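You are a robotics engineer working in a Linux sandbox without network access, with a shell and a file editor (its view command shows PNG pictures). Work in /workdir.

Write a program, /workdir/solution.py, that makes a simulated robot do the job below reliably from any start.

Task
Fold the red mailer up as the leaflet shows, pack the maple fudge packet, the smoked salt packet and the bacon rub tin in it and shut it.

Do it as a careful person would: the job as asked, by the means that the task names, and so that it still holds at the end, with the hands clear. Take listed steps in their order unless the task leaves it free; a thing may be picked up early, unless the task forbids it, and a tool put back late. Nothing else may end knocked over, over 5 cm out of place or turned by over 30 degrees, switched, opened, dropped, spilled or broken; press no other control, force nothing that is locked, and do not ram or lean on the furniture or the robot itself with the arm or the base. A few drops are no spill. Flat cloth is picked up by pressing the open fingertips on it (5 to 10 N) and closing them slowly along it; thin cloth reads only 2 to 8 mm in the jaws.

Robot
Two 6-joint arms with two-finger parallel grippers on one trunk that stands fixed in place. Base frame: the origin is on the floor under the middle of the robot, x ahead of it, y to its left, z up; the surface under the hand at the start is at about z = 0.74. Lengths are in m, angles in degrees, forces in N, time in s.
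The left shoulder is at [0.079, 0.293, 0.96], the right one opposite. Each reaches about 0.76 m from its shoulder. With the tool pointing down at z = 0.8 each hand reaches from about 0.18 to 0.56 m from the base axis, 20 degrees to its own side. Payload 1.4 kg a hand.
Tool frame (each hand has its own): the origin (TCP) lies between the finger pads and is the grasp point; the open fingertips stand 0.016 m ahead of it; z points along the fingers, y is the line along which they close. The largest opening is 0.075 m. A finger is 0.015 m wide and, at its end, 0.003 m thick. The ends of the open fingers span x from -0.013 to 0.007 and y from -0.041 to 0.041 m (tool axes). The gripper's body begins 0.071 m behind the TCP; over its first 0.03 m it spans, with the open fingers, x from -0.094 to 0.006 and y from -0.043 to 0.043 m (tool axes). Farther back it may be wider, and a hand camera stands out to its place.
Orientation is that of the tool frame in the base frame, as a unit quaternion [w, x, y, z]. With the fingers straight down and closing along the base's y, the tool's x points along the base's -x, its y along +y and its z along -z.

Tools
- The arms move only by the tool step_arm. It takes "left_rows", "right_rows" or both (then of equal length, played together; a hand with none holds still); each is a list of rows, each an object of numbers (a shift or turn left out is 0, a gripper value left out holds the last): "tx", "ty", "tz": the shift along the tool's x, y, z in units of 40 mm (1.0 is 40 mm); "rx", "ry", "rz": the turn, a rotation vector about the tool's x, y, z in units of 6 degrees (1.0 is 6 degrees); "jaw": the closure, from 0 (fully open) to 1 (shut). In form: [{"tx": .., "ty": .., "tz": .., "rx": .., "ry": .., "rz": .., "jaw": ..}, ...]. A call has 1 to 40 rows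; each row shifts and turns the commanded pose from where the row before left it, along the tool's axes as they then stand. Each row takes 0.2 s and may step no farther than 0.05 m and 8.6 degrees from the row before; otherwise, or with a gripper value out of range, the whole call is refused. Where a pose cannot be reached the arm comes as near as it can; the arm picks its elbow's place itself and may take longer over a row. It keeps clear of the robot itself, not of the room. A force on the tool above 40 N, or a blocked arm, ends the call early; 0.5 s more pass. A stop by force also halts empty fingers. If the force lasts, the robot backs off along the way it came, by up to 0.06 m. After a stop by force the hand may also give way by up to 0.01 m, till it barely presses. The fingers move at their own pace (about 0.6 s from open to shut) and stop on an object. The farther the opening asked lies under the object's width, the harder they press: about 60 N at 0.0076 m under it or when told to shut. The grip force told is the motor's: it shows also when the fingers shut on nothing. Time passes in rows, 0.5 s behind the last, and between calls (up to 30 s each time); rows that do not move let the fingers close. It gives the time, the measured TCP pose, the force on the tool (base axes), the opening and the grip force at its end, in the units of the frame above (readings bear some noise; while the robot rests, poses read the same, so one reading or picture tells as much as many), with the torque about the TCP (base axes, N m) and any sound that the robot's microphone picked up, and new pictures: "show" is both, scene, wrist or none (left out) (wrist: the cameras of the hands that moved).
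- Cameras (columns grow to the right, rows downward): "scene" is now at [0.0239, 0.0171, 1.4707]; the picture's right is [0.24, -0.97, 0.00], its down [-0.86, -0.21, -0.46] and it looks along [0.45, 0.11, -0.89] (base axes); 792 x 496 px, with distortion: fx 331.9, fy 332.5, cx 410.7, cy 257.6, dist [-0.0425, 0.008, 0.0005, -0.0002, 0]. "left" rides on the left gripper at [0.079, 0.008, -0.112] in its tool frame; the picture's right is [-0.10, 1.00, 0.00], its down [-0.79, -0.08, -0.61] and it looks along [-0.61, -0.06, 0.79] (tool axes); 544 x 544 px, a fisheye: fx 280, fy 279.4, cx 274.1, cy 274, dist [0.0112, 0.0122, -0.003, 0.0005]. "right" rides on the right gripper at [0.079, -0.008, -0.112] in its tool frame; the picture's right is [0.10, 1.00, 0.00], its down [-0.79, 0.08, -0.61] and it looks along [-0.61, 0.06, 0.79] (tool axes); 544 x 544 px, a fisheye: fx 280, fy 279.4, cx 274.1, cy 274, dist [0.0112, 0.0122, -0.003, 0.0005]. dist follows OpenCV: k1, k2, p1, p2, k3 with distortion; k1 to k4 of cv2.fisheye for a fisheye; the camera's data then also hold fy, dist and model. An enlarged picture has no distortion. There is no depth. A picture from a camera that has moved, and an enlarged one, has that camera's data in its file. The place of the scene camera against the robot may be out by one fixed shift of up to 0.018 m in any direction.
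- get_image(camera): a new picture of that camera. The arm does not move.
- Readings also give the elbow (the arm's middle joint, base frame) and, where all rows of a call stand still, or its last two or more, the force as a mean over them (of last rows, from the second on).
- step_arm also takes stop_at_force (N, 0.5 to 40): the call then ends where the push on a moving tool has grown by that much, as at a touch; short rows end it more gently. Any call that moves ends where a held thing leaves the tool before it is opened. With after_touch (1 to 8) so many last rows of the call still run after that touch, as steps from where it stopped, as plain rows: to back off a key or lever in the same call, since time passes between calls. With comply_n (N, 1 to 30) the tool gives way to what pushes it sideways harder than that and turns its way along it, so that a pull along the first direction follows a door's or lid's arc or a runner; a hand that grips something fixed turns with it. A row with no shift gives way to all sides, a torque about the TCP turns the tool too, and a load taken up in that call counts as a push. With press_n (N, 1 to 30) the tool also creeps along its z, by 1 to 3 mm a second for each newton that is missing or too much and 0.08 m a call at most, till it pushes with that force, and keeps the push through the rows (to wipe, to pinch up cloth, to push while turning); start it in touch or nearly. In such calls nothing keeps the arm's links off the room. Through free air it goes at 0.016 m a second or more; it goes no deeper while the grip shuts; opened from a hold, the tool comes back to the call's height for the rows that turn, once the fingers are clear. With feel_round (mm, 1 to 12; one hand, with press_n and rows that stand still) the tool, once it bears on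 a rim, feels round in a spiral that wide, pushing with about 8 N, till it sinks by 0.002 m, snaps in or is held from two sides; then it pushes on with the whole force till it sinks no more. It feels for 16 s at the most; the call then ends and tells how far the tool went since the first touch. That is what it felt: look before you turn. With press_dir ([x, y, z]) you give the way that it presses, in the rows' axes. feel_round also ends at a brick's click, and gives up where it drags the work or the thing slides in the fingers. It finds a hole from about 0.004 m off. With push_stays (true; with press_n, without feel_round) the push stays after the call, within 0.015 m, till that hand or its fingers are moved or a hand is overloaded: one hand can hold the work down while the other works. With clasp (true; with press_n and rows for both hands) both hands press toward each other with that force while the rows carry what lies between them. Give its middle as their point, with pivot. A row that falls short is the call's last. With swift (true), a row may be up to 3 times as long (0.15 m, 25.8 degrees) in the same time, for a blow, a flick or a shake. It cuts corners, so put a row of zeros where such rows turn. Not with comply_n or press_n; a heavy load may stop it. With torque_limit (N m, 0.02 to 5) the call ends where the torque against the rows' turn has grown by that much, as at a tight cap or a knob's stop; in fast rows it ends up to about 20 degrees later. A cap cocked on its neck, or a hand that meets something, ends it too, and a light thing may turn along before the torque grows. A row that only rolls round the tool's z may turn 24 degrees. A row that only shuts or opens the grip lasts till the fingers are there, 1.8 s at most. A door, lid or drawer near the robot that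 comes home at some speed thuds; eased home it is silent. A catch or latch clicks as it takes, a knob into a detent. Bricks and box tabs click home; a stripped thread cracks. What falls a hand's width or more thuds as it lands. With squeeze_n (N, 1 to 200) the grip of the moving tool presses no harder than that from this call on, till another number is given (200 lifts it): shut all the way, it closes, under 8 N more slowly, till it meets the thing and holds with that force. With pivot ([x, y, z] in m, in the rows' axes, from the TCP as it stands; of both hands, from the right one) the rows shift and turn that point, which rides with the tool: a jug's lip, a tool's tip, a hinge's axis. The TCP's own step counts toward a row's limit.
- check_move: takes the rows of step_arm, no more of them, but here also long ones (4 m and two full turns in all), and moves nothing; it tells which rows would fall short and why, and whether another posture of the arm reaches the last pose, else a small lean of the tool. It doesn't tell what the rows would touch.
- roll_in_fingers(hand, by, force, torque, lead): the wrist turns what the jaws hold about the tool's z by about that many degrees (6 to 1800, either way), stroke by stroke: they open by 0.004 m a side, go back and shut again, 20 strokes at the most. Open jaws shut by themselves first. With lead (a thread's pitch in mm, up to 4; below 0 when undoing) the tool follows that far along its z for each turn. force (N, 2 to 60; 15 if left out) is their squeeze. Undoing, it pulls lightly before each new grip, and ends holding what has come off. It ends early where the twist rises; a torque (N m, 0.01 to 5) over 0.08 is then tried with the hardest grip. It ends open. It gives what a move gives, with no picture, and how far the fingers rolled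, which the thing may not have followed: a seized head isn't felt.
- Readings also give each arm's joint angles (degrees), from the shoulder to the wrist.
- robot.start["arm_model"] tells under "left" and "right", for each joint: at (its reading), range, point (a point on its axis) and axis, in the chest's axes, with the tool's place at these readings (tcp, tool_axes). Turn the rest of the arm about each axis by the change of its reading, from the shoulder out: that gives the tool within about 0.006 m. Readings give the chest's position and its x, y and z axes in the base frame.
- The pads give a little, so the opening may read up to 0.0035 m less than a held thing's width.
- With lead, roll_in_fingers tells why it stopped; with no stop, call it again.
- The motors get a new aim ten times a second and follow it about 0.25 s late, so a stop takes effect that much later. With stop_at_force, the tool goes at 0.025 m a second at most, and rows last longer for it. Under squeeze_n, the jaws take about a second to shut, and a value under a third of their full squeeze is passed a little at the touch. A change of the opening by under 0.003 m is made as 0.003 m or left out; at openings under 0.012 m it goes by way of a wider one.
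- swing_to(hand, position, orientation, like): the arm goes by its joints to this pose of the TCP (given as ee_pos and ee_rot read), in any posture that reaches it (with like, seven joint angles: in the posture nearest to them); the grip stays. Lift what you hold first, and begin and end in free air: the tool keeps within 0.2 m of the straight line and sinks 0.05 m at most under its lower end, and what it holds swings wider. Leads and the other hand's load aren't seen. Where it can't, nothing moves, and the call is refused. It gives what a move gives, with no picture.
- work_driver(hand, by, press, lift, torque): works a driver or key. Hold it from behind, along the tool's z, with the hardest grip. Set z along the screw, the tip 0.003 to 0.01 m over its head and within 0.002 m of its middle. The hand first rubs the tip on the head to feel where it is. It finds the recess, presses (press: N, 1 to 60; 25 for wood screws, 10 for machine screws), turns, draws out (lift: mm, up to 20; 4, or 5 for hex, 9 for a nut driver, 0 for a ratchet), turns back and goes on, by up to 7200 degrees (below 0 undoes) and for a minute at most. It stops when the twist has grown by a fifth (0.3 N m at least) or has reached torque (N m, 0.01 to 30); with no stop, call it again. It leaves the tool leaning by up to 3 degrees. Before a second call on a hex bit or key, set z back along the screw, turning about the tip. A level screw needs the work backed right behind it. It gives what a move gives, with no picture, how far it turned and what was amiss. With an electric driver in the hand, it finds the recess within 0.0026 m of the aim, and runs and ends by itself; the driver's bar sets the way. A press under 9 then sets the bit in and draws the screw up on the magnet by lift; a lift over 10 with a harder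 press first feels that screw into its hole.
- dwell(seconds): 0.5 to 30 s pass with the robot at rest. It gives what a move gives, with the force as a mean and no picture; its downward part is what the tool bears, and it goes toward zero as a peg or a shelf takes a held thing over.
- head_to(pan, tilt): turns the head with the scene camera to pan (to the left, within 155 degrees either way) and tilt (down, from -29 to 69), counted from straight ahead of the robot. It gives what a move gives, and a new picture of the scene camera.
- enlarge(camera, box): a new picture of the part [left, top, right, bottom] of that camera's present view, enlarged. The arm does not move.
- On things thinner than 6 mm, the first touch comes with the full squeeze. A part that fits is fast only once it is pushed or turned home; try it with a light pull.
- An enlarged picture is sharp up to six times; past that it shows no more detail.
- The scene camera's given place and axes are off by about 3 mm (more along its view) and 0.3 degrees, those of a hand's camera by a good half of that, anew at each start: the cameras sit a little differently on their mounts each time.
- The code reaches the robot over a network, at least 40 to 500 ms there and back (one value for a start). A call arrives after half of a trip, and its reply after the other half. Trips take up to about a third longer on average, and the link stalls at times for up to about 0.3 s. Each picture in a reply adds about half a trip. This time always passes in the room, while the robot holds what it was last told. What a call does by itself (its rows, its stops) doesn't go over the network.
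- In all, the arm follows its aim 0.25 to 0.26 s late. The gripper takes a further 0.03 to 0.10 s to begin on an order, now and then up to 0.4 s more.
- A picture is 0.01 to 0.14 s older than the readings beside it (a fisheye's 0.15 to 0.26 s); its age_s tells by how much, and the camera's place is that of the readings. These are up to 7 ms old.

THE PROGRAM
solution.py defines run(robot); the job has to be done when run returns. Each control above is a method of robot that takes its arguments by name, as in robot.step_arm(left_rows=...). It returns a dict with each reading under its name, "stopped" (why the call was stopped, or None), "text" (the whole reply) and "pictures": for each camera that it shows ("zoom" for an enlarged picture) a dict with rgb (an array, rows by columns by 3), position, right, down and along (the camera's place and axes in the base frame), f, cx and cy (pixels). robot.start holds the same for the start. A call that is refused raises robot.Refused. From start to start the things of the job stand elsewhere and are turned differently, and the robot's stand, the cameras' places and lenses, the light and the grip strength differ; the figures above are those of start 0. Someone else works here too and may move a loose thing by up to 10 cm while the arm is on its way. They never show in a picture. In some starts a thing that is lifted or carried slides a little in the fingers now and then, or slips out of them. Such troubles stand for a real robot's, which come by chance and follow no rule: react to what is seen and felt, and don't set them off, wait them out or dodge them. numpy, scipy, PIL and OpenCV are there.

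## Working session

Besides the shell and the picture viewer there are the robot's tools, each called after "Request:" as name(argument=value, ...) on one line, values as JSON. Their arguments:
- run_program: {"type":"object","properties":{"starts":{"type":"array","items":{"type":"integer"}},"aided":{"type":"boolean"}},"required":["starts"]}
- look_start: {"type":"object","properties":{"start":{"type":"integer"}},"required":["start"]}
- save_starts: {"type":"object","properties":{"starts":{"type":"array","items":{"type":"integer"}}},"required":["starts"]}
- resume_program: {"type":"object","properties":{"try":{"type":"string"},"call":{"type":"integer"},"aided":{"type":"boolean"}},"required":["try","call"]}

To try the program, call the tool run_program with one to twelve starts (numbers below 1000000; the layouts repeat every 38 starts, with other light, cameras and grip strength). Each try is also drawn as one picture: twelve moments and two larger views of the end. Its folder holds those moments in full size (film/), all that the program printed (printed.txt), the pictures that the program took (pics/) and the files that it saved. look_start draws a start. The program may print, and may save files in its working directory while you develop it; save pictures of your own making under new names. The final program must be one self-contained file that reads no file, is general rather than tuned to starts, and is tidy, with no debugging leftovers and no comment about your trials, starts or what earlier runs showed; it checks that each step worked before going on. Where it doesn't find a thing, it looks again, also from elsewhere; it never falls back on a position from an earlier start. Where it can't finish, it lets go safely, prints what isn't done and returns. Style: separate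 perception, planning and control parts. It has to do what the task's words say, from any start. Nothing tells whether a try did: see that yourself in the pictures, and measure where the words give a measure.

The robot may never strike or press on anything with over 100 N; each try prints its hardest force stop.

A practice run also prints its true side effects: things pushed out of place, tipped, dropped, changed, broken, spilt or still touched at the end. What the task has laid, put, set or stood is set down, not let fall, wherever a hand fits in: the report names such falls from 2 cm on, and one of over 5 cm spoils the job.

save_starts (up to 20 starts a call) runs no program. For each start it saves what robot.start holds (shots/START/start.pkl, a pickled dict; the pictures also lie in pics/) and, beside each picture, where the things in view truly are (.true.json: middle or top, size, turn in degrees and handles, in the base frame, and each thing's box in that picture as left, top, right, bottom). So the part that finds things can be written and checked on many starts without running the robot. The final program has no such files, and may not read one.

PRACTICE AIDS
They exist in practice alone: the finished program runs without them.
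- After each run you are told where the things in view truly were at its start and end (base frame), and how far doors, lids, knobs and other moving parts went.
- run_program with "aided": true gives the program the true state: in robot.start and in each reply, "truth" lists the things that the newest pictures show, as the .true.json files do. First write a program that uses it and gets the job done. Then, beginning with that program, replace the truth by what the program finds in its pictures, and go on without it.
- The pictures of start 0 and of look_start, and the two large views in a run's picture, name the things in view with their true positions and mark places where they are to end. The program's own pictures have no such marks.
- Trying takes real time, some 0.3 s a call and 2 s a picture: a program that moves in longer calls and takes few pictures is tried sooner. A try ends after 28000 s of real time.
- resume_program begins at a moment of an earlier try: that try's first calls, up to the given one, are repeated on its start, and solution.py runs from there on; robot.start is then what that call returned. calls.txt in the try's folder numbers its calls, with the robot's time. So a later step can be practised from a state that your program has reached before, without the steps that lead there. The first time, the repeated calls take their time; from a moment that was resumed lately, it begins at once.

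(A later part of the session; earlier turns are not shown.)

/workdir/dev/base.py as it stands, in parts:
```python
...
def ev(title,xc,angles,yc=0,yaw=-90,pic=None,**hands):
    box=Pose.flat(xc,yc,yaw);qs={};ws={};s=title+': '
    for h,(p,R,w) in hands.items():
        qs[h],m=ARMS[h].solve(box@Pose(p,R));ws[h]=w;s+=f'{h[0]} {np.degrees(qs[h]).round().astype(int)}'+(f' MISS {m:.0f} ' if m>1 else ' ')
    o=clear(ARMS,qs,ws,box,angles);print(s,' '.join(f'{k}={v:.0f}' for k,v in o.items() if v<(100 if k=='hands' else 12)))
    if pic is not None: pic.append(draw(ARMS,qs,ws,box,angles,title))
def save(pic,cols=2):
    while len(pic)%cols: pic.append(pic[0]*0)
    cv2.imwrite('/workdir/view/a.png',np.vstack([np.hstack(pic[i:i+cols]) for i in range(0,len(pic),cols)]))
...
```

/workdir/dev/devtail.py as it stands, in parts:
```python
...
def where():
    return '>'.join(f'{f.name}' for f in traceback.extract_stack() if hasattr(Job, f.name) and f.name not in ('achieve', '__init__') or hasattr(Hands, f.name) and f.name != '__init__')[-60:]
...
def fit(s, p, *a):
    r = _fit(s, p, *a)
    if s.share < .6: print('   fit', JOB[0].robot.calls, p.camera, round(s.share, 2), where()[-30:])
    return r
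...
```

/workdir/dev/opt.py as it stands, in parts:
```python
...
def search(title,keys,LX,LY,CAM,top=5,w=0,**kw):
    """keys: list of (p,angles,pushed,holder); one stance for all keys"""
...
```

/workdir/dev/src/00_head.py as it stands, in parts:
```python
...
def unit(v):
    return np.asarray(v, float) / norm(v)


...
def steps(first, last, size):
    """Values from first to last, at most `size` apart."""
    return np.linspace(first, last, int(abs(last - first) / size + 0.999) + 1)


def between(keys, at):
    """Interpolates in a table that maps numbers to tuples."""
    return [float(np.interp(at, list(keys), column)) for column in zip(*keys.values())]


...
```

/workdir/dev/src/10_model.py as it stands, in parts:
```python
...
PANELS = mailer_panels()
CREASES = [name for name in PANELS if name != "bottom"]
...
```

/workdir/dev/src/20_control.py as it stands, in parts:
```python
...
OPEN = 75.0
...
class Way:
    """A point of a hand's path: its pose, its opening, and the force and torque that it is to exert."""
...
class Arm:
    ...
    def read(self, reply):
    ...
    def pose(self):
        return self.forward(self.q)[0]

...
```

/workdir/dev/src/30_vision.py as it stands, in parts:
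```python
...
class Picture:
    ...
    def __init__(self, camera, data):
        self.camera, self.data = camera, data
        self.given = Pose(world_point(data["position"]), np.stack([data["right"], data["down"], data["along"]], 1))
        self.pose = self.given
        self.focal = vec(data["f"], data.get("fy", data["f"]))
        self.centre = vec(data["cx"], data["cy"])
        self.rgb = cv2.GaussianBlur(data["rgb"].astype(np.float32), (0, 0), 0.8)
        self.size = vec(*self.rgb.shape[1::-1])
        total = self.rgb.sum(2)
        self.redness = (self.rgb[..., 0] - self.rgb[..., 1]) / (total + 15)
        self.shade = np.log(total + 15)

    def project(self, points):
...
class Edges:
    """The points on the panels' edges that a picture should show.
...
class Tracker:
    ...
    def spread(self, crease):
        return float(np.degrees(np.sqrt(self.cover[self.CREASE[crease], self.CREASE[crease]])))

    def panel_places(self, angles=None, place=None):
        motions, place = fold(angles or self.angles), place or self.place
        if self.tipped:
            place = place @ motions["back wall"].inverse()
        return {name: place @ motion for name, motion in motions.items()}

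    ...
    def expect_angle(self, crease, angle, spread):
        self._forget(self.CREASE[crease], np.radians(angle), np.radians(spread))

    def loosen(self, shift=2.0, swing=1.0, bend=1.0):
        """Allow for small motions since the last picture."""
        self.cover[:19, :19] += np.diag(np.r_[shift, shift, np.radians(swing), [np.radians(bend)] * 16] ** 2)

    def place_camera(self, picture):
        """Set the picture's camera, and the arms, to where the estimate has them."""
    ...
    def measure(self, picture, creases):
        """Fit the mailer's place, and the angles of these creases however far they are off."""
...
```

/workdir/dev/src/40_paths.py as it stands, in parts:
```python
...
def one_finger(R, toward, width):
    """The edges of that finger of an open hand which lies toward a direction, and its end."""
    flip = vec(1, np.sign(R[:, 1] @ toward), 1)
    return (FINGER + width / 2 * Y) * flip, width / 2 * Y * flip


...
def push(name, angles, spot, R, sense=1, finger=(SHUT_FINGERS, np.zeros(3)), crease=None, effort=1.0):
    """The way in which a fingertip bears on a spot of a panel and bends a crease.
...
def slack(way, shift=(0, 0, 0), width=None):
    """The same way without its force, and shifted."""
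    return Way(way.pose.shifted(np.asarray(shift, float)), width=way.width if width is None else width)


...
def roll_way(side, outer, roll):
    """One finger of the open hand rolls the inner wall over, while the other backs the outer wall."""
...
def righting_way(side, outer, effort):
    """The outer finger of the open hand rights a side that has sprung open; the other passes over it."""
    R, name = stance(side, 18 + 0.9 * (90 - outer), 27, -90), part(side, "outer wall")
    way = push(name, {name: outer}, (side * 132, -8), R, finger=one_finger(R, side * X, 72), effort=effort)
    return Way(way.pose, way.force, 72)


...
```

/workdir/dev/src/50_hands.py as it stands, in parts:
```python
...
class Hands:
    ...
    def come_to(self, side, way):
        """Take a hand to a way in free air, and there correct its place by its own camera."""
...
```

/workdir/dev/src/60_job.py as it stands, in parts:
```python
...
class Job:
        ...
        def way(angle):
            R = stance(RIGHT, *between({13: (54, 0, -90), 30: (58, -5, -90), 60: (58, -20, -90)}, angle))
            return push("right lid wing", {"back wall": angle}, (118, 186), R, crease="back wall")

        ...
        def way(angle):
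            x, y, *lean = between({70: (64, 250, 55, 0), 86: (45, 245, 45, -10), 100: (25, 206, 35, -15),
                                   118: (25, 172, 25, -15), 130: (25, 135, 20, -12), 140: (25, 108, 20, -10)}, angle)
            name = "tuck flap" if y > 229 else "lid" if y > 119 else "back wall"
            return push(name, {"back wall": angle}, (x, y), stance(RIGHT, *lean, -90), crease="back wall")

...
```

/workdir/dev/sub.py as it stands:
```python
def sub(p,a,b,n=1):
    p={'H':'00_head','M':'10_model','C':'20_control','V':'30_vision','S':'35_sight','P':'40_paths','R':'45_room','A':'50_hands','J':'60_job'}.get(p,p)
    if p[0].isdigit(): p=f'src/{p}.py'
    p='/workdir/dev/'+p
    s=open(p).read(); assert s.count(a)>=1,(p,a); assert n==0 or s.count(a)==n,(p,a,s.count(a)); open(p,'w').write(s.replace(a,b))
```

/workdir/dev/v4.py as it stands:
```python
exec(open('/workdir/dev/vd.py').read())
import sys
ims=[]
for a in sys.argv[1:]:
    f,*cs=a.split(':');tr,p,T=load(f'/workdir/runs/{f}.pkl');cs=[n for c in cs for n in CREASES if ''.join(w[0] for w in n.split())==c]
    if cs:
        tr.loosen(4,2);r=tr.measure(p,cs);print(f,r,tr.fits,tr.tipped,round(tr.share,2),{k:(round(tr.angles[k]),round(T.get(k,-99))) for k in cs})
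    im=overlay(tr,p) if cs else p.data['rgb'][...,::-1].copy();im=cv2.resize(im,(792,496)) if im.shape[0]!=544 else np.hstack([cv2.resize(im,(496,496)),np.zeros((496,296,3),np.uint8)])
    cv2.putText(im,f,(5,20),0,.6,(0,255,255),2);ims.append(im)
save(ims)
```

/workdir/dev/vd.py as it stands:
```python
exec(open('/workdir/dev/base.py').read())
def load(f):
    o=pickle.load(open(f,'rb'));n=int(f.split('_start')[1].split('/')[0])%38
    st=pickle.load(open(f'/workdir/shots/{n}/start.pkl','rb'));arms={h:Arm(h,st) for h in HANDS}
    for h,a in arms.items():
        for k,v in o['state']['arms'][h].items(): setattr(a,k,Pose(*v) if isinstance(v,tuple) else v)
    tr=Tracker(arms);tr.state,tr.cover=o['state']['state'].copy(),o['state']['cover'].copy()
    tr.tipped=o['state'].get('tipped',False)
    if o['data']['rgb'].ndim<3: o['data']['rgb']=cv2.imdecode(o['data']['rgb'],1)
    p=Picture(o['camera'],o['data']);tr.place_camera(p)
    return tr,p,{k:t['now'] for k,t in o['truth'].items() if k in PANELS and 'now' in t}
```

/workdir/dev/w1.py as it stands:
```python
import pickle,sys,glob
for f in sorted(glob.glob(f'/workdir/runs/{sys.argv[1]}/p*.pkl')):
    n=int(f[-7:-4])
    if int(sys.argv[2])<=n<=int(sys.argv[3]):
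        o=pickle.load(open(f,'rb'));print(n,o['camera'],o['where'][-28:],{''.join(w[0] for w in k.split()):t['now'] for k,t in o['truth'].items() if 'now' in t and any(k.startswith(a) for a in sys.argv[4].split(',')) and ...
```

View /workdir/view/a.png

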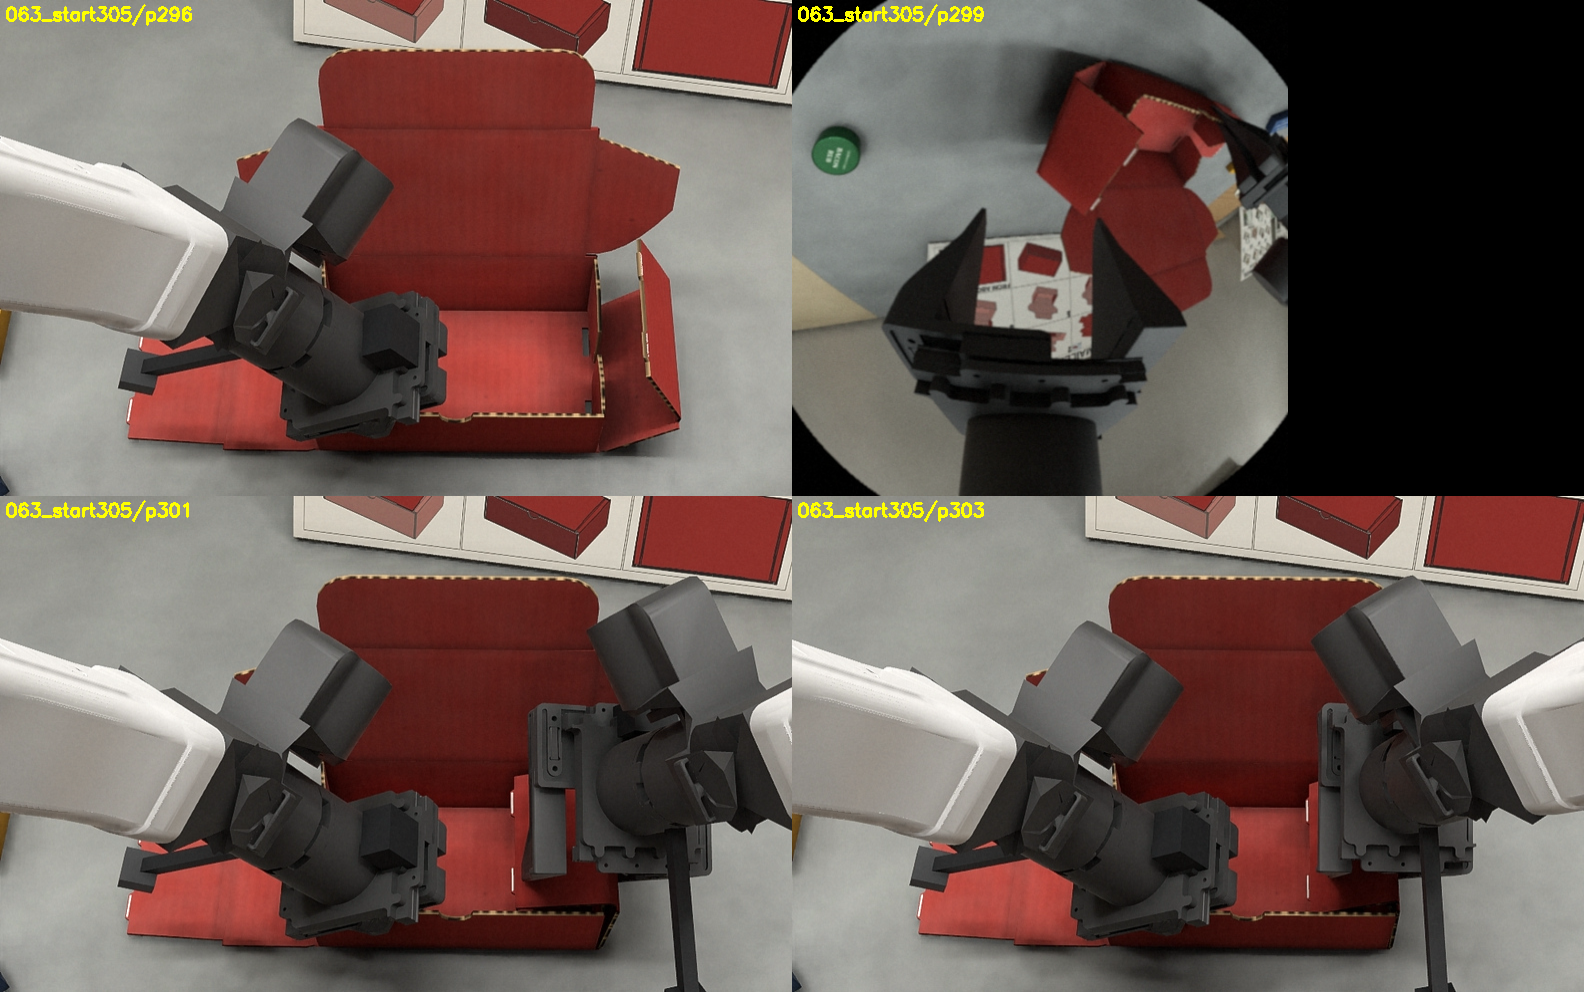

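```bash
cd /workdir/dev; python - <<'E'
from sub import sub
sub('P','''    way = push(name, {name: outer}, (side * 132, -8), R, finger=one_finger(R, side * X, 72), effort=effort)
    return Way(way.pose, way.force, 72)
''','''    way = push(name, {name: outer}, (side * reach, -8), R, finger=one_finger(R, side * X, OPEN), effort=effort)
    return Way(way.pose, way.force, OPEN)
''')
sub('P','def righting_way(side, outer, effort):','def righting_way(side, outer, effort, reach=132):')
sub('P','def roll_way(side, outer, roll):','def roll_way(side, outer, roll, effort=1.0):')
sub('P','R, finger=one_finger(R, -side * X, width))','R, finger=one_finger(R, -side * X, width), effort=effort)')
sub('J','''        elif roll < 85:
            first = roll_way(side, outer, roll)
            hands.come_to(side, slack(first, 70 * Z + side * 20 * X))
            ways = [slack(first, -12 * unit(first.force))] + [roll_way(side, angle, roll) for angle in steps(outer, 90, 8)]
            ways += [roll_way(side, 90, angle) for angle in steps(roll, 100, 10)]
        else:
            first = righting_way(side, min(outer, 70), 0)
            hands.come_to(side, slack(first, -70 * first.pose.R[:, 2]))
            ways = [slack(first, -12 * first.pose.R[:, 2])]
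            ways += [righting_way(side, min(outer, 70) * (1 - share) + 90 * share, share) for share in steps(0, 1, 0.2)]
''','''        elif roll < 95:
            first = roll_way(side, outer, roll)
            hands.come_to(side, slack(first, 70 * Z + side * 20 * X))
            ways = [slack(first, -12 * unit(first.force))]
            ways += [roll_way(side, *between({0: (outer, roll, 0), 1: (90, 100, 0.7)}, share)) for share in steps(0, 1, 0.2)]
        else:
            first = righting_way(side, min(outer, 70), 0)
            hands.come_to(side, slack(first, -70 * first.pose.R[:, 2]))
            ways = [righting_way(side, *between({0: (min(outer, 70), 0), 1: (90, 1)}, share)) for share in steps(0, 1, 0.2)]
            ways += [righting_way(side, 90, 1, 147)]
''')
E
cat > t3.py <<'E'
exec(open('/workdir/dev/vd.py').read())
import sys
ims=[]
for f in sys.argv[1:]:
    tr,p,T=load(f'/workdir/runs/{f}.pkl');ims.append(cv2.resize(p.data['rgb'][...,::-1],(496,496)))
    R,G,B=np.moveaxis(p.rgb,2,0)
    ims.append(cv2.resize(cv2.applyColorMap(np.clip(p.redness*400,0,255).astype(np.uint8),cv2.COLORMAP_JET),(496,496)))
save(ims)
E
python t3.py 056_start434/p040 056_start434/p043; grep -n 'def save' -A8 base.py; grep -n 'redness\|RED' src/*.py | grep -v 30_vision
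```

```text
14:def save(pic,cols=2):
15-    while len(pic)%cols: pic.append(pic[0]*0)
16-    cv2.imwrite('/workdir/view/a.png',np.vstack([np.hstack(pic[i:i+cols]) for i in range(0,len(pic),cols)]))
17-for _f in sorted(glob.glob('/workdir/dev/src/3*.py')): exec(open(_f).read())
18-import json
19-def truth_of(n):
20-    o={}
21-    for f in glob.glob(f'/workdir/shots/{n}/pics/*.true.json'):
22-        j=json.load(open(f))
src/35_sight.py:65:    evidence = np.where(BENCH.view(picture, picture.redness) > RED, 1, -1) * BENCH.seen(picture, tracker.spheres())
```

View /workdir/view/a.png

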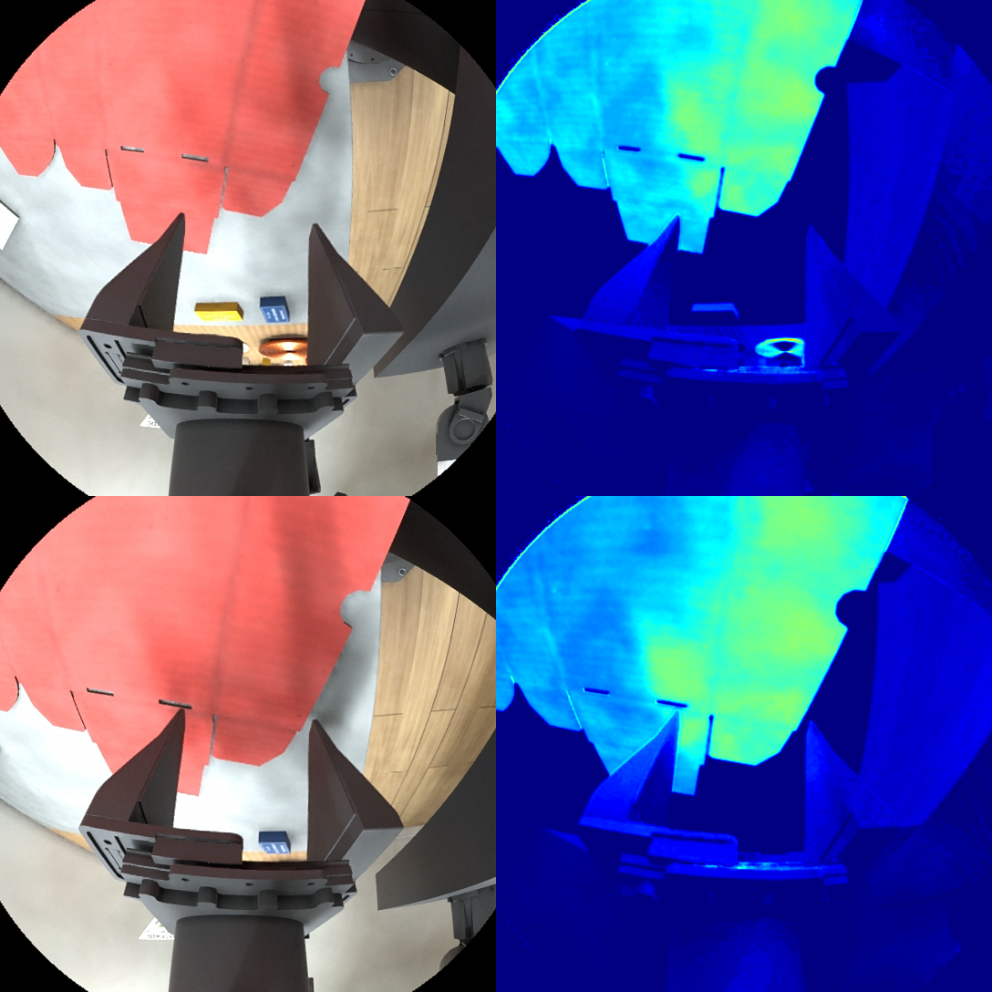

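```bash
cd /workdir/dev; cat > t4.py <<'E'
exec(open('/workdir/dev/vd.py').read())
import sys,multiprocessing as mp
def red(p,k):
    R,G,B=np.moveaxis(p.rgb,2,0);t=R+G+B+15
    return [(R-G)/t,(R-G)/t*(1+.9*np.clip((R-225)/25,0,1)),(R-G-.5*np.abs(G-B))/t*(1+.9*np.clip((R-225)/25,0,1)),(R-G-.5*np.abs(G-B))/t*(1+1.2*np.clip((R-215)/35,0,1))][k].astype(np.float32)
def one(f):
    o=[]
    for k in range(4):
        tr,p,T=load(f);p.redness=red(p,k);tr.loosen();tr.fit(p);o.append(tr.share)
    return f,p.camera,o,float(np.mean(p.rgb[...,0][red(p,2)>.2]>245))
if __name__=='__main__':
    fs=[f for f in sorted(glob.glob('/workdir/runs/056*/p*.pkl')) if 'come_to' in pickle.load(open(f,'rb'))['where'] or f[-5] in '05']
    with mp.Pool(os.cpu_count()) as P: res=P.map(one,fs)
    import collections;d=collections.defaultdict(list)
    for f,c,o,s in res: d[f.split('/')[-2],c].append(o+[s])
    for k,v in sorted(d.items()): print(k,len(v),np.round(np.nanmean(v,0)*100))
E
nproc; time OMP_NUM_THREADS=1 python t4.py 2>&1 | grep -v Warn
```

```text
2
Traceback (most recent call last):
  File "/workdir/dev/t4.py", line 13, in <module>
    with mp.Pool(os.cpu_count()) as P: res=P.map(one,fs)
                 ^^
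NameError: name 'os' is not defined. Did you mean: 'cos'? Or did you forget to import 'os'?
real	0m2.571s
user	0m0.920s
sys	0m0.265s
```

```bash
cd /workdir/dev; sed -i 's/os.cpu_count()/2/' t4.py; time OMP_NUM_THREADS=1 timeout 560 python t4.py 2>&1 | grep -v Warn
```

```text
  return _methods._mean(a, axis=axis, dtype=dtype,
  ret = ret.dtype.type(ret / rcount)
  return _methods._mean(a, axis=axis, dtype=dtype,
  ret = ret.dtype.type(ret / rcount)
('056_start305', 'left') 15 [88. 88. 88. 88.  0.]
('056_start305', 'right') 13 [81. 81. 80. 80.  0.]
('056_start305', 'scene') 20 [71. 71. 70. 70.  0.]
('056_start309', 'left') 21 [87. 87. 87. 87.  0.]
('056_start309', 'right') 15 [83. 83. 83. 83.  0.]
('056_start309', 'scene') 35 [79. 79. 78. 78.  0.]
('056_start310', 'left') 15 [84. 84. 83. 83.  3.]
('056_start310', 'right') 20 [82. 82. 82. 82.  0.]
('056_start310', 'scene') 33 [70. 70. 69. 69.  0.]
('056_start349', 'left') 12 [80. 80. 79. 80.  0.]
('056_start349', 'right') 14 [83. 83. 83. 83.  0.]
('056_start349', 'scene') 20 [85. 85. 85. 85.  0.]
('056_start350', 'left') 17 [86. 86. 86. 86.  0.]
('056_start350', 'right') 9 [84. 85. 85. 85.  4.]
('056_start350', 'scene') 21 [75. 75. 75. 75.  0.]
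('056_start352', 'left') 15 [82. 82. 82. 82.  0.]
('056_start352', 'right') 21 [82. 82. 81. 81.  0.]
('056_start352', 'scene') 37 [77. 77. 76. 76.  0.]
('056_start392', 'left') 7 [82. 82. 82. 82.  0.]
('056_start392', 'right') 12 [87. 87. 87. 86.  2.]
('056_start392', 'scene') 19 [79. 79. 79. 79.  0.]
('056_start393', 'left') 21 [77. 77. 77. 77.  0.]
('056_start393', 'right') 16 [86. 86. 85. 86.  0.]
('056_start393', 'scene') 50 [63. 63. 63. 63.  0.]
('056_start394', 'left') 15 [84. 84. 84. 84.  0.]
('056_start394', 'right') 14 [85. 85. 85. 85.  0.]
('056_start394', 'scene') 31 [72. 72. 72. 72.  0.]
('056_start421', 'scene') 12 [83. 83. 83. 83.  0.]
('056_start433', 'left') 8 [91. 91. 91. 91.  0.]
('056_start433', 'right') 10 [83. 83. 85. 85.  0.]
('056_start433', 'scene') 11 [82. 82. 82. 82.  0.]
('056_start434', 'right') 17 [33. 92. 92. 93. 83.]
('056_start434', 'scene') 40 [75. 75. 75. 75.  0.]
real	4m23.489s
user	8m8.826s
sys	0m7.340s
```

```bash
cd /workdir/dev; python - <<'E'
from sub import sub
sub('V','''        total = self.rgb.sum(2)
        self.redness = (self.rgb[..., 0] - self.rgb[..., 1]) / (total + 15)
        self.shade = np.log(total + 15)
''','''        red, green, blue = np.moveaxis(self.rgb, 2, 0)
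        total = red + green + blue + 15
        cut_off = np.clip((red - 215) / 30, 0, 1.2) * np.maximum(red - green - np.abs(green - blue), 0)
        self.redness = (red - green + cut_off) / total  # overexposure cuts the red off first
        self.shade = np.log(total)
''')
E
grep -v journey ../runs/056_start421/log.txt | cut -c1-140 | head -12; python w1.py 056_start421 0 60 'front' | head; python v4.py 056_start421/p006:fw 056_start434/p043:fw
```

```text
=== survey call 5
[6 8s]   measured fw~74 | at[ 260.  -47. -101.    0.]
=== front call 6
[7 8s]   measured fw~74 bw~1 | 
[7 8s] raise the back wall
[11 8s] clear the table
[11 8s] park maple fudge packet [463. 189.   0.] 156 -> [452. 364.   0.] 180
[25 38s] clear the table
[25 38s] park smoked salt packet [363. 312.   0.] 178 -> [344. 352.   0.] 90
[39 65s] clear the table
[39 65s] park bacon rub tin [ 384. -281.    0.] 0 -> [ 428. -356.    0.] 90
While trying to raise the back wall: no hand reaches the front wall
4 scene survey {}
5 scene survey {}
6 scene fold_front_wall>measured {}
7 scene fold_back_wall>measured {}
8 scene r>make_room>clear>find_items {}
9 scene r>make_room>clear>find_items {}
10 scene r>make_room>clear>find_items {}
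11 scene r>make_room>clear>find_items {}
13 left r>move_aside>pick_up>look_at {}
22 scene r>make_room>clear>find_items {}
056_start421/p006 True [253] False 0.94 {'front wall': (74, 0)}
056_start434/p043 True [110] False 0.9 {'front wall': (6, 0)}
```

View /workdir/view/a.png

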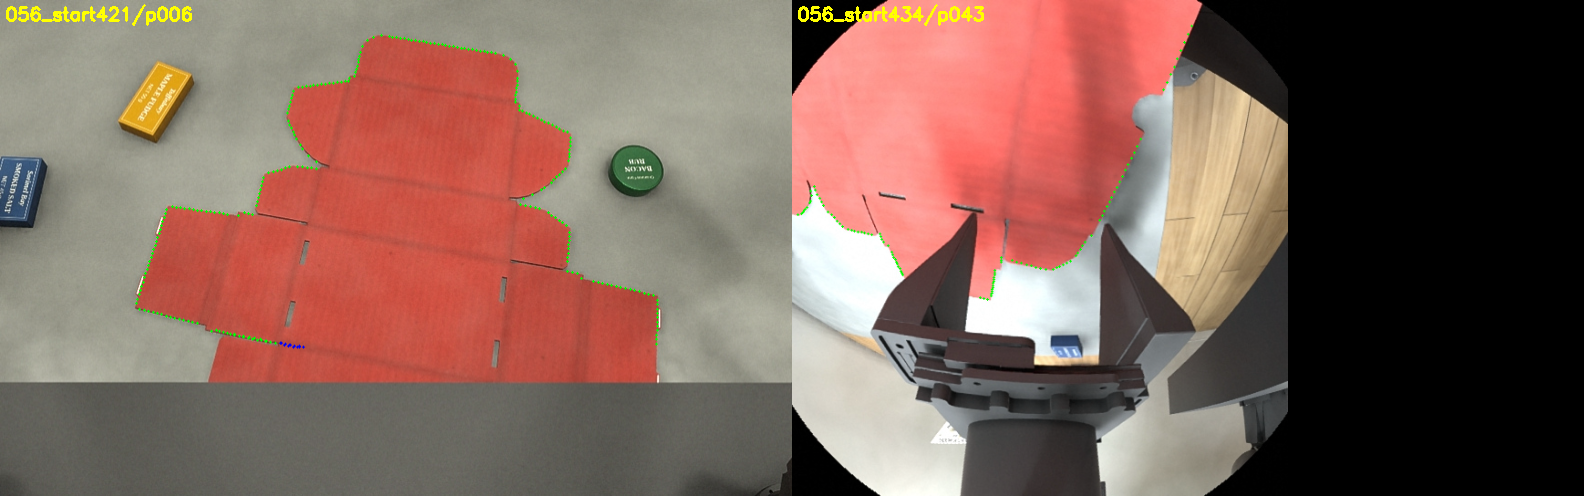

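```bash
cd /workdir/dev; cp src/30_vision.py old/30_vision_a.py; python - <<'E'
from sub import sub
sub('V','''        """Try a crease's angles over a span; take the one that the picture supports, if any does."""
        angles, spheres = self.angles, self.spheres()
        self.place_camera(picture)
        tries = steps(*span, 4)
        support = [Edges(picture, self.panel_places({**angles, crease: angle}), spheres).support(picture)
                   for angle in tries]
        doubt = 2.5 * np.log1p(((tries - angles[crease]) / spread) ** 2)
        self.expect_angle(crease, tries[np.argmax(support - doubt)], 4)
''','''        """Try a crease's angles over a span. One far from the last is taken only if the panels are seen there."""
        angles, spheres, steady = self.angles, self.spheres(), self.steady([crease])
        together = [crease, PANELS[crease].parent] if "inner wall" in crease else [crease]
        self.place_camera(picture)

        def score(angle):
            edges = Edges(picture, self.panel_places({**angles, **dict.fromkeys(together, angle)}), spheres)
            evidence, change = edges.evidence(picture), (angle - angles[crease]) / spread
            seen = abs(change) < 1 or evidence[~np.isin(edges.panel, steady)].sum() > 4
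            return evidence.sum() - 2.5 * np.log1p(change ** 2) - 1000 * (not seen)

        best = max(steps(*span, 4), key=score)
        for name in together:
            self.expect_angle(name, best, 4)
''')
sub('V','''    def support(self, picture, leeway=3.5):
        """The evidence for these edges: those found within some millimetres count for, the others against."""
        if not len(self.points):
            return 0.0
''','''    def evidence(self, picture, leeway=3.5):
        """What each point tells: an edge found within some millimetres counts for the model, none against it."""
        if not len(self.points):
            return np.zeros(0)
''')
sub('V','return float(np.sum((found * (1.7 - 0.7 * (offsets / reach) ** 2) - 0.7) * np.where(self.distinct, 1, 0.3)))','return (found * (1.7 - 0.7 * (offsets / reach) ** 2) - 0.7) * np.where(self.distinct, 1, 0.3)')
sub('V','self.spheres()).support(picture), self','self.spheres()).evidence(picture).sum(), self')
E
grep -n '\.support(' src/*.py
cat > t5.py <<'E'
exec(open('/workdir/dev/vd.py').read())
import sys,multiprocessing as mp,re
AB={''.join(w[0] for w in n.split()):n for n in CREASES}
def one(a):
    f,cs,old=a
    tr,p,T=load(f);o=pickle.load(open(f,'rb'))
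    r=tr.measure(p,cs)
    return f,r,[(c,old[c],round(tr.angles[c]),round(T.get(c,0)),c in o['fresh']) for c in cs]
if __name__=='__main__':
    jobs=[]
    for d in sorted(sum((glob.glob(f'/workdir/runs/{g}') for g in sys.argv[2:]),[])):
        for l in open(d+'/log.txt'):
            m=re.match(r'\[(\d+) \d+s\]   measured (.*?)\|',l)
            if m and glob.glob(f'{d}/p{int(m[1]):03d}.pkl'):
                old={AB[a]:int(v) for a,v in re.findall(r'(\w+)~(-?\d+)',m[2])}
                cs=[c for c in old if 'wall top' not in c][:3]
                if 'back wall' in cs and 'front wall' in cs: cs=['back wall','front wall']
                if cs and re.search(sys.argv[1],' '.join(cs)): jobs.append((f'{d}/p{int(m[1]):03d}.pkl',cs,old))
    print(len(jobs))
    with mp.Pool(2) as P:
        n=0
        for f,r,v in P.imap(one,jobs):
            bad=[x for x in v if abs(x[1]-x[2])>6 or x[4] and abs(x[2]-x[3])>9]
            if bad or not r: print(f[14:-4],r,bad,flush=True)
E
(OMP_NUM_THREADS=1 python t5.py . '056_start3[01]*' '056_start39[34]' '056_start4[23][13]' '063*' > o1.txt 2>&1 &) ; sleep 420; cat o1.txt
```

```text
src/45_room.py:56:        lack = max(20 - table.room(place(rim)).min(), 0) + np.maximum(12 - table.support(place(borne)), 0).mean()
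src/45_room.py:75:        lack = max(max(wanted - room(place), 50 - table.support(place(BLANK_MIDDLE.p)), 0) for place in places(bow))
src/45_room.py:166:            sight.table.support(spots) - 42, sight.table.room(spots) - 120]
212
056_start305/p276 True [('left front ear', 91, 82, 82, True)]
056_start305/p277 True [('left front ear', 91, 82, 82, True)]
056_start305/p287 True [('left front ear', 91, 92, 82, True)]
056_start305/p302 True [('left front ear', 91, 80, 82, True), ('right inner wall', 4, 26, 67, True)]
056_start305/p303 True [('left front ear', 91, 81, 82, True), ('right inner wall', 3, 43, 67, True)]
056_start305/p322 True [('left front ear', 91, 79, 80, True), ('right inner wall', 48, 48, 68, True)]
056_start305/p323 True [('left front ear', 91, 80, 80, True), ('right inner wall', 48, 48, 68, True)]
056_start305/p344 True [('left front ear', 91, 80, 80, True), ('right inner wall', 48, 47, 69, True)]
056_start305/p345 True [('left front ear', 90, 80, 80, True), ('right inner wall', 48, 48, 69, True)]
056_start305/p368 True [('left front ear', 90, 79, 80, True), ('right outer wall', 35, 25, 39, False), ('right inner wall', 46, 80, 68, True)]
056_start305/p369 True [('left front ear', 90, 79, 80, True), ('right inner wall', 48, 45, 68, True)]
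056_start305/p379 True [('left front ear', 90, 92, 80, True)]
056_start309/p285 True [('left inner wall', 97, 6, 106, True)]
056_start309/p305 True [('left inner wall', 96, 6, 106, False)]
056_start309/p436 True [('right front ear', 80, 79, 90, True)]
056_start309/p437 True [('right front ear', 80, 80, 90, True)]
056_start310/p085 True [('front wall', 89, 55, 86, False)]
056_start310/p449 True [('right front ear', 80, 79, 90, True)]
056_start310/p477 True [('right front ear', 80, 79, 90, True)]
056_start310/p508 True [('right front ear', 79, 79, 90, True)]
056_start393/p571 True [('right front ear', 80, 68, 90, True)]
056_start393/p602 True [('tuck flap', 80, 72, 88, False), ('right front ear', 79, 68, 90, True)]
056_start393/p633 True [('right front ear', 79, 68, 90, True)]
056_start394/p409 True [('tuck flap', 37, 37, 47, True)]
056_start394/p410 True [('tuck flap', 36, 36, 47, True)]
063_start305/p269 False [('right outer wall', 86, 90, 42, True)]
063_start305/p296 True [('right inner wall', -15, 66, 32, False)]
```

```bash
cd /workdir/dev; python - <<'E'
from sub import sub
sub('V','''        together = [crease, PANELS[crease].parent] if "inner wall" in crease else [crease]
''','')
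sub('V','{**angles, **dict.fromkeys(together, angle)}','{**angles, crease: angle}')
sub('V','''        best = max(steps(*span, 4), key=score)
        for name in together:
            self.expect_angle(name, best, 4)
''','''        self.expect_angle(crease, max(steps(*span, 4), key=score), 4)
''')
E
tail -n +28 o1.txt; python v4.py 056_start310/p085:bw:fw 056_start421/p006:fw 056_start309/p285:low:liw 056_start310/p449:l:tf; grep -B3 -A3 '^\[85 ' ../runs/056_start310/log.txt | cut -c1-150
```

```text
063_start305/p296 True [('right inner wall', -15, 66, 32, False)]
056_start310/p085 True [456] True 0.9 {'back wall': (10, 12), 'front wall': (89, 86)}
056_start421/p006 True [253] False 0.94 {'front wall': (74, 0)}
056_start309/p285 True [302] False 0.86 {'left outer wall': (90, 90), 'left inner wall': (97, 106)}
056_start310/p449 True [455] False 0.83 {'lid': (31, 92), 'tuck flap': (92, 88)}
[77 158s]   tipped: fw=83 bw=34 low=3 at[ 417.  -18. -113.   34.]
   MISS left 22 [518.  56. 104.] [ 23.  69.  25.  86.  61. -92.] _wall>start_back_wall>withdraw>move>move
   fit 85 scene 0.53 fold_back_wall>measured
[85 180s]   measured fw~89 bw~10 tipped | fw=86 bw=12 low=1 at[ 409.  -18. -114.   12.]
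[85 180s] raise the back wall
   journey left 1 -2 [170.  24.]
[89 190s]   measured  | at[ 408.  -18. -114.    0.]
[94 204s]   lifted: bw=77 l=6 rlw=20 rerr[ 3. -2. -6.]
```

View /workdir/view/a.png

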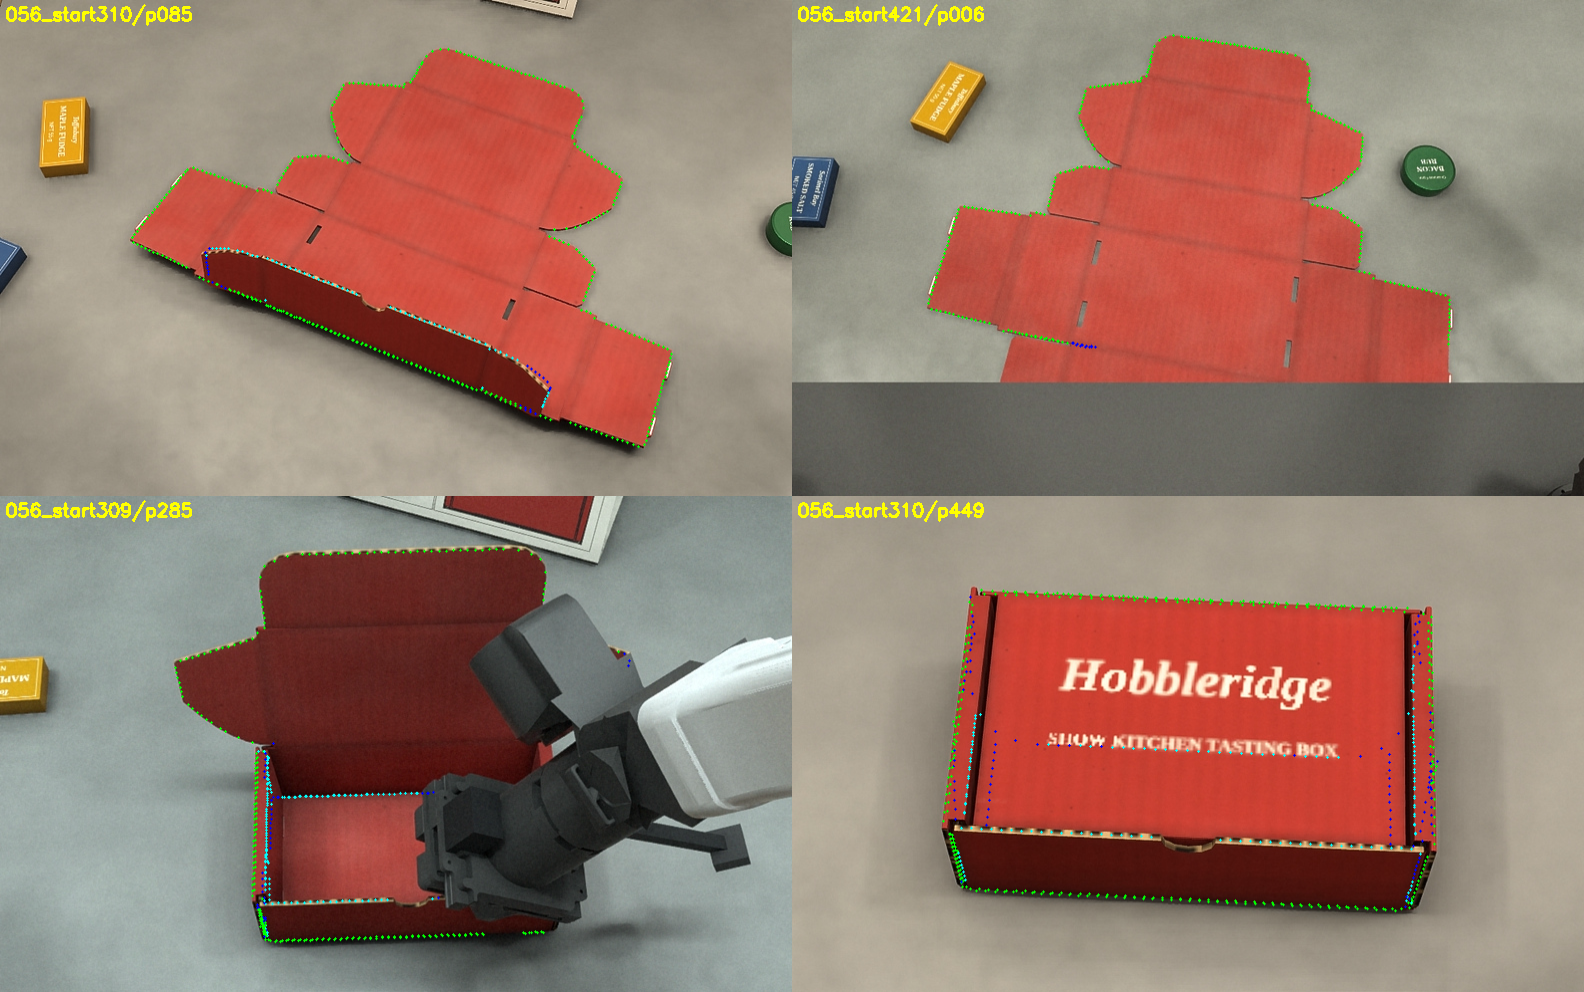

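```bash
cd /workdir/dev; cat > t6.py <<'E'
exec(open('/workdir/dev/vd.py').read())
import sys
f,c=sys.argv[1],sys.argv[2]
tr,p,T=load(f'/workdir/runs/{f}.pkl');tr.loosen(4,2);tr.fit(p,tr.steady([c]));print(tr.angles[c],tr.spread(c));st=tr.steady([c])
for a in range(-20,133,8):
    e=Edges(p,tr.panel_places({**tr.angles,c:a}),tr.spheres());ev=e.evidence(p);m=~np.isin(e.panel,st)
    print(a,len(ev),round(ev.sum()),'own',m.sum(),round(ev[m].sum(),1),{k[:12]:round(ev[e.panel==k].sum()) for k in set(e.panel[m])})
E
python t6.py 056_start421/p006 'front wall'
```

```text
0.0017815713214183787 1.5258198432916104
-20 244 243 own 1 1.0 {'left front e': 1}
-12 244 243 own 1 1.0 {'left front e': 1}
-4 245 244 own 2 2.0 {'left front e': 2}
4 245 244 own 2 2.0 {'left front e': 2}
12 245 244 own 2 2.0 {'left front e': 2}
20 245 244 own 2 2.0 {'left front e': 2}
28 247 246 own 4 3.8 {'left front e': 3, 'front wall': 1}
36 248 247 own 5 4.4 {'left front e': 3, 'front wall': 1}
44 284 250 own 23 6.9 {'left front e': 7, 'front wall': 0}
52 287 245 own 26 2.7 {'left front e': 4, 'front wall': -1}
60 279 238 own 30 -1.9 {'left front e': -1, 'front wall': -1}
68 268 239 own 27 -1.8 {'left front e': -1, 'front wall': -1}
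76 295 261 own 35 12.4 {'left front e': 20, 'front wall': -8}
84 304 237 own 44 -12.1 {'left front e': 3, 'front wall': -15}
92 318 231 own 58 -17.7 {'left front e': 1, 'front wall': -19}
100 330 222 own 70 -26.9 {'left front e': 1, 'front wall': -28}
108 338 217 own 77 -31.7 {'left front e': 1, 'front wall': -32, 'right front ': -1}
116 342 214 own 81 -34.6 {'left front e': 1, 'front wall': -32, 'right front ': -4}
124 345 201 own 84 -47.9 {'left front e': -11, 'front wall': -32, 'right front ': -6}
132 346 200 own 85 -48.5 {'left front e': -10, 'front wall': -31, 'right front ': -7}
```

```bash
cd /workdir/runs; for s in 309 310 352 393 394; do echo "== $s"; grep -v journey 056_start$s/log.txt | sed -n '/=== flaps/,$p' | grep -v 'fit ' | cut -c1-150 | head -$([ $s = 309 ] && echo 26 || echo 11); done
```

```text
== 309
=== flaps call 457
[458 1082s]   measured l~-5 tf~41 | 
[458 1082s] shut the lid
[464 1099s]   closing (12, 54) lead [0. 0. 0.] lag [-4.  2. 11.]: bw=91 l=14 tf=50 rerr[  4.  -2. -11.]
[467 1104s]   closing (22, 75) lead [-0.  2.  9.] lag [-5.  1.  5.]: l=26 tf=64 rerr[  5.  -3. -14.]
[470 1108s]   closing (35, 96) lead [-0.  3. 13.] lag [-6.  9. -0.]: l=44 tf=67 rerr[  6. -12. -12.]
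[473 1111s]   closing (46, 112) lead [-0. 10. 12.] lag [-6. 12. -2.]: l=57 tf=79 rerr[  6. -22. -10.]
[476 1115s]   closing (50, 116) lead [-0. 20. 11.] lag [-6.  9.  4.]: bw=87 l=65 tf=94 rerr[  6. -29. -14.]
[479 1118s]   closing (58, 118) lead [-0. 20. 14.] lag [-13.  -3.   3.]: l=73 tf=82 at[415.   0. -77.   0.] rerr[ 13. -17. -17.]
[482 1122s]   closing (67, 114) lead [-0. 18. 16.] lag [-13.  -5.   1.]: l=80 tf=78 rerr[ 13. -13. -17.]
[485 1126s]   released: tf=54 rerr[ 14. -11. -15.]
While trying to shut the lid: the mailer is not to be seen
[497 1151s]   measured l~51 tf~74 | bw=91 l=51
[497 1151s] shut the lid
[506 1177s]   closing (46, 112) lead [0. 0. 0.] lag [-7. 15. 12.]: l=69 tf=71 rerr[  7. -15. -12.]
[509 1181s]   closing (50, 116) lead [-0. 12.  9.] lag [-7.  7.  5.]: bw=87 tf=86 rerr[  7. -19. -14.]
[512 1184s]   closing (58, 118) lead [-0. 18. 13.] lag [-7.  6.  6.]: fw=91 l=77 tf=82 rerr[  7. -24. -19.]
[515 1188s]   closing (67, 114) lead [-0. 20. 18.] lag [-8.  5. -2.]: l=81 tf=78 rerr[  8. -25. -16.]
[518 1192s]   released: bw=91 l=85 tf=53 at[419.   0. -75.   0.] rerr[ 11. -15. -17.]
[525 1217s]   measured l~54 tf~74 | l=55 rwt=88
FAILURE could not shut the lid
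[527 1217s]   end real 3376 cpu 92: 
== 310
=== flaps call 414
[415 861s]   measured l~-4 tf~48 | 
[415 861s] shut the lid
[421 875s]   closing (12, 54) lead [0. 0. 0.] lag [-1.  3.  4.]: l=12
[424 878s]   closing (22, 75) lead [-0.  2.  3.] lag [-1. -0.  4.]: l=21 tf=76 rerr[ 1. -2. -7.]
[427 881s]   closing (35, 96) lead [-0.  2.  6.] lag [-3.  4.  5.]: l=39 tf=93 rerr[  3.  -6. -12.]
[430 884s]   closing (46, 112) lead [-0.  5. 10.] lag [-3. -1. -3.]: l=46 tf=113 rerr[ 3. -4. -8.]
[433 886s]   closing (50, 116) lead [-0.  4.  8.] lag [-3.  1. -1.]: l=52 rerr[ 3. -6. -7.]
[436 888s]   closing (58, 118) lead [-0.  5.  7.] lag [-2.  2.  3.]: l=64 rerr[  2.  -8. -10.]
[439 891s]   closing (67, 114) lead [-0.  7.  9.] lag [-2. -1.  2.]: l=73 rerr[  2.  -6. -11.]
[442 893s]   released: l=68 tf=104 rerr[ 6. -0. -7.]
== 352
=== flaps call 454
[455 1044s]   measured l~-0 tf~36(TRUE 47) | 
[455 1044s] shut the lid
[461 1059s]   closing (12, 54) lead [0. 0. 0.] lag [-4.  6. 14.]: bw=91 l=13 tf=58 rerr[  4.  -6. -14.]
[464 1063s]   closing (22, 75) lead [-0.  5. 11.] lag [-4. -5.  2.]: l=20 tf=70 rerr[  4.   0. -13.]
[467 1067s]   closing (35, 96) lead [-0.  1. 13.] lag [-5.  9.  0.]: l=41 rerr[  5. -10. -13.]
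[470 1070s]   closing (46, 112) lead [-0.  8. 13.] lag [-4.  7. -3.]: l=50 tf=96 rerr[  4. -15.  -9.]
[473 1073s]   closing (50, 116) lead [-0. 14. 10.] lag [-5.  4.  0.]: l=56 tf=111 rerr[  5. -17. -10.]
[476 1076s]   closing (58, 118) lead [-0. 16. 10.] lag [-4.  2.  6.]: bw=88 l=68 tf=116 rerr[  4. -19. -16.]
[479 1079s]   closing (67, 114) lead [-0. 18. 15.] lag [-4. -2.  3.]: l=75 rerr[  4. -17. -18.]
[482 1083s]   released: l=72 tf=102 rerr[  8.  -5. -12.]
== 393
=== flaps call 534
[535 1075s]   measured l~-3 tf~45 lwt~96(TRUE 82) | 
[535 1075s] shut the lid
[541 1088s]   closing (12, 54) lead [0. 0. 0.] lag [1. 5. 7.]: bw=91 l=15 tf=49 rerr[-1. -5. -7.]
[544 1091s]   closing (22, 75) lead [0. 4. 6.] lag [-0.  2.  5.]: l=26 tf=67 rerr[  0.  -6. -10.]
[547 1094s]   closing (35, 96) lead [-0.  6. 10.] lag [-1.  8.  1.]: l=42 tf=75 rerr[  1. -13. -11.]
[550 1096s]   closing (46, 112) lead [-0. 12. 10.] lag [-1.  2. -2.]: l=49 tf=103 rerr[  1. -14.  -9.]
[553 1099s]   closing (50, 116) lead [-0. 13.  9.] lag [-1. -0. -2.]: l=54 tf=113 rerr[  1. -13.  -8.]
[556 1101s]   closing (58, 118) lead [-0. 13.  8.] lag [-2. -2.  1.]: l=61 rerr[  2. -11.  -9.]
   STOPPED 557 shut>shut_lid>move>move stopped in row 7 (right hand): the held thing left the tool; the comma [-0.7, 1.6, 2.3] [-1.3, -0.2, 0.4]
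[561 1108s]   closing (67, 114) lead [-0. 12.  9.] lag [-2. -5. -1.]: l=68 rerr[ 2. -7. -8.]
== 394
=== flaps call 409
[410 854s]   measured l~0 tf~36(TRUE 47) | 
[410 854s] shut the lid
[416 868s]   closing (12, 54) lead [0. 0. 0.] lag [-5.  8. 11.]: bw=91 l=13 tf=61 rerr[  5.  -8. -11.]
[419 872s]   closing (22, 75) lead [-0.  6.  9.] lag [-5. -4.  1.]: l=19 tf=76 rerr[  5.  -2. -10.]
[422 875s]   closing (35, 96) lead [-0.  2. 10.] lag [-7.  8.  1.]: l=40 tf=79 rerr[  7. -11. -11.]
[425 877s]   closing (46, 112) lead [-0.  9. 11.] lag [-7.  1. -4.]: l=47 tf=107 rerr[  7. -11.  -7.]
[428 880s]   closing (50, 116) lead [-0. 10.  8.] lag [-7.  1.  0.]: l=54 tf=116 rerr[  7. -11.  -8.]
[431 882s]   closing (58, 118) lead [-0. 11.  8.] lag [-6.  2.  3.]: l=65 rerr[  6. -13. -11.]
[434 884s]   closing (67, 114) lead [-0. 13. 11.] lag [-6. -2.  2.]: l=74 rerr[  6. -11. -13.]
[437 887s]   released: l=70 tf=103 rerr[ 8. -3. -8.]
```

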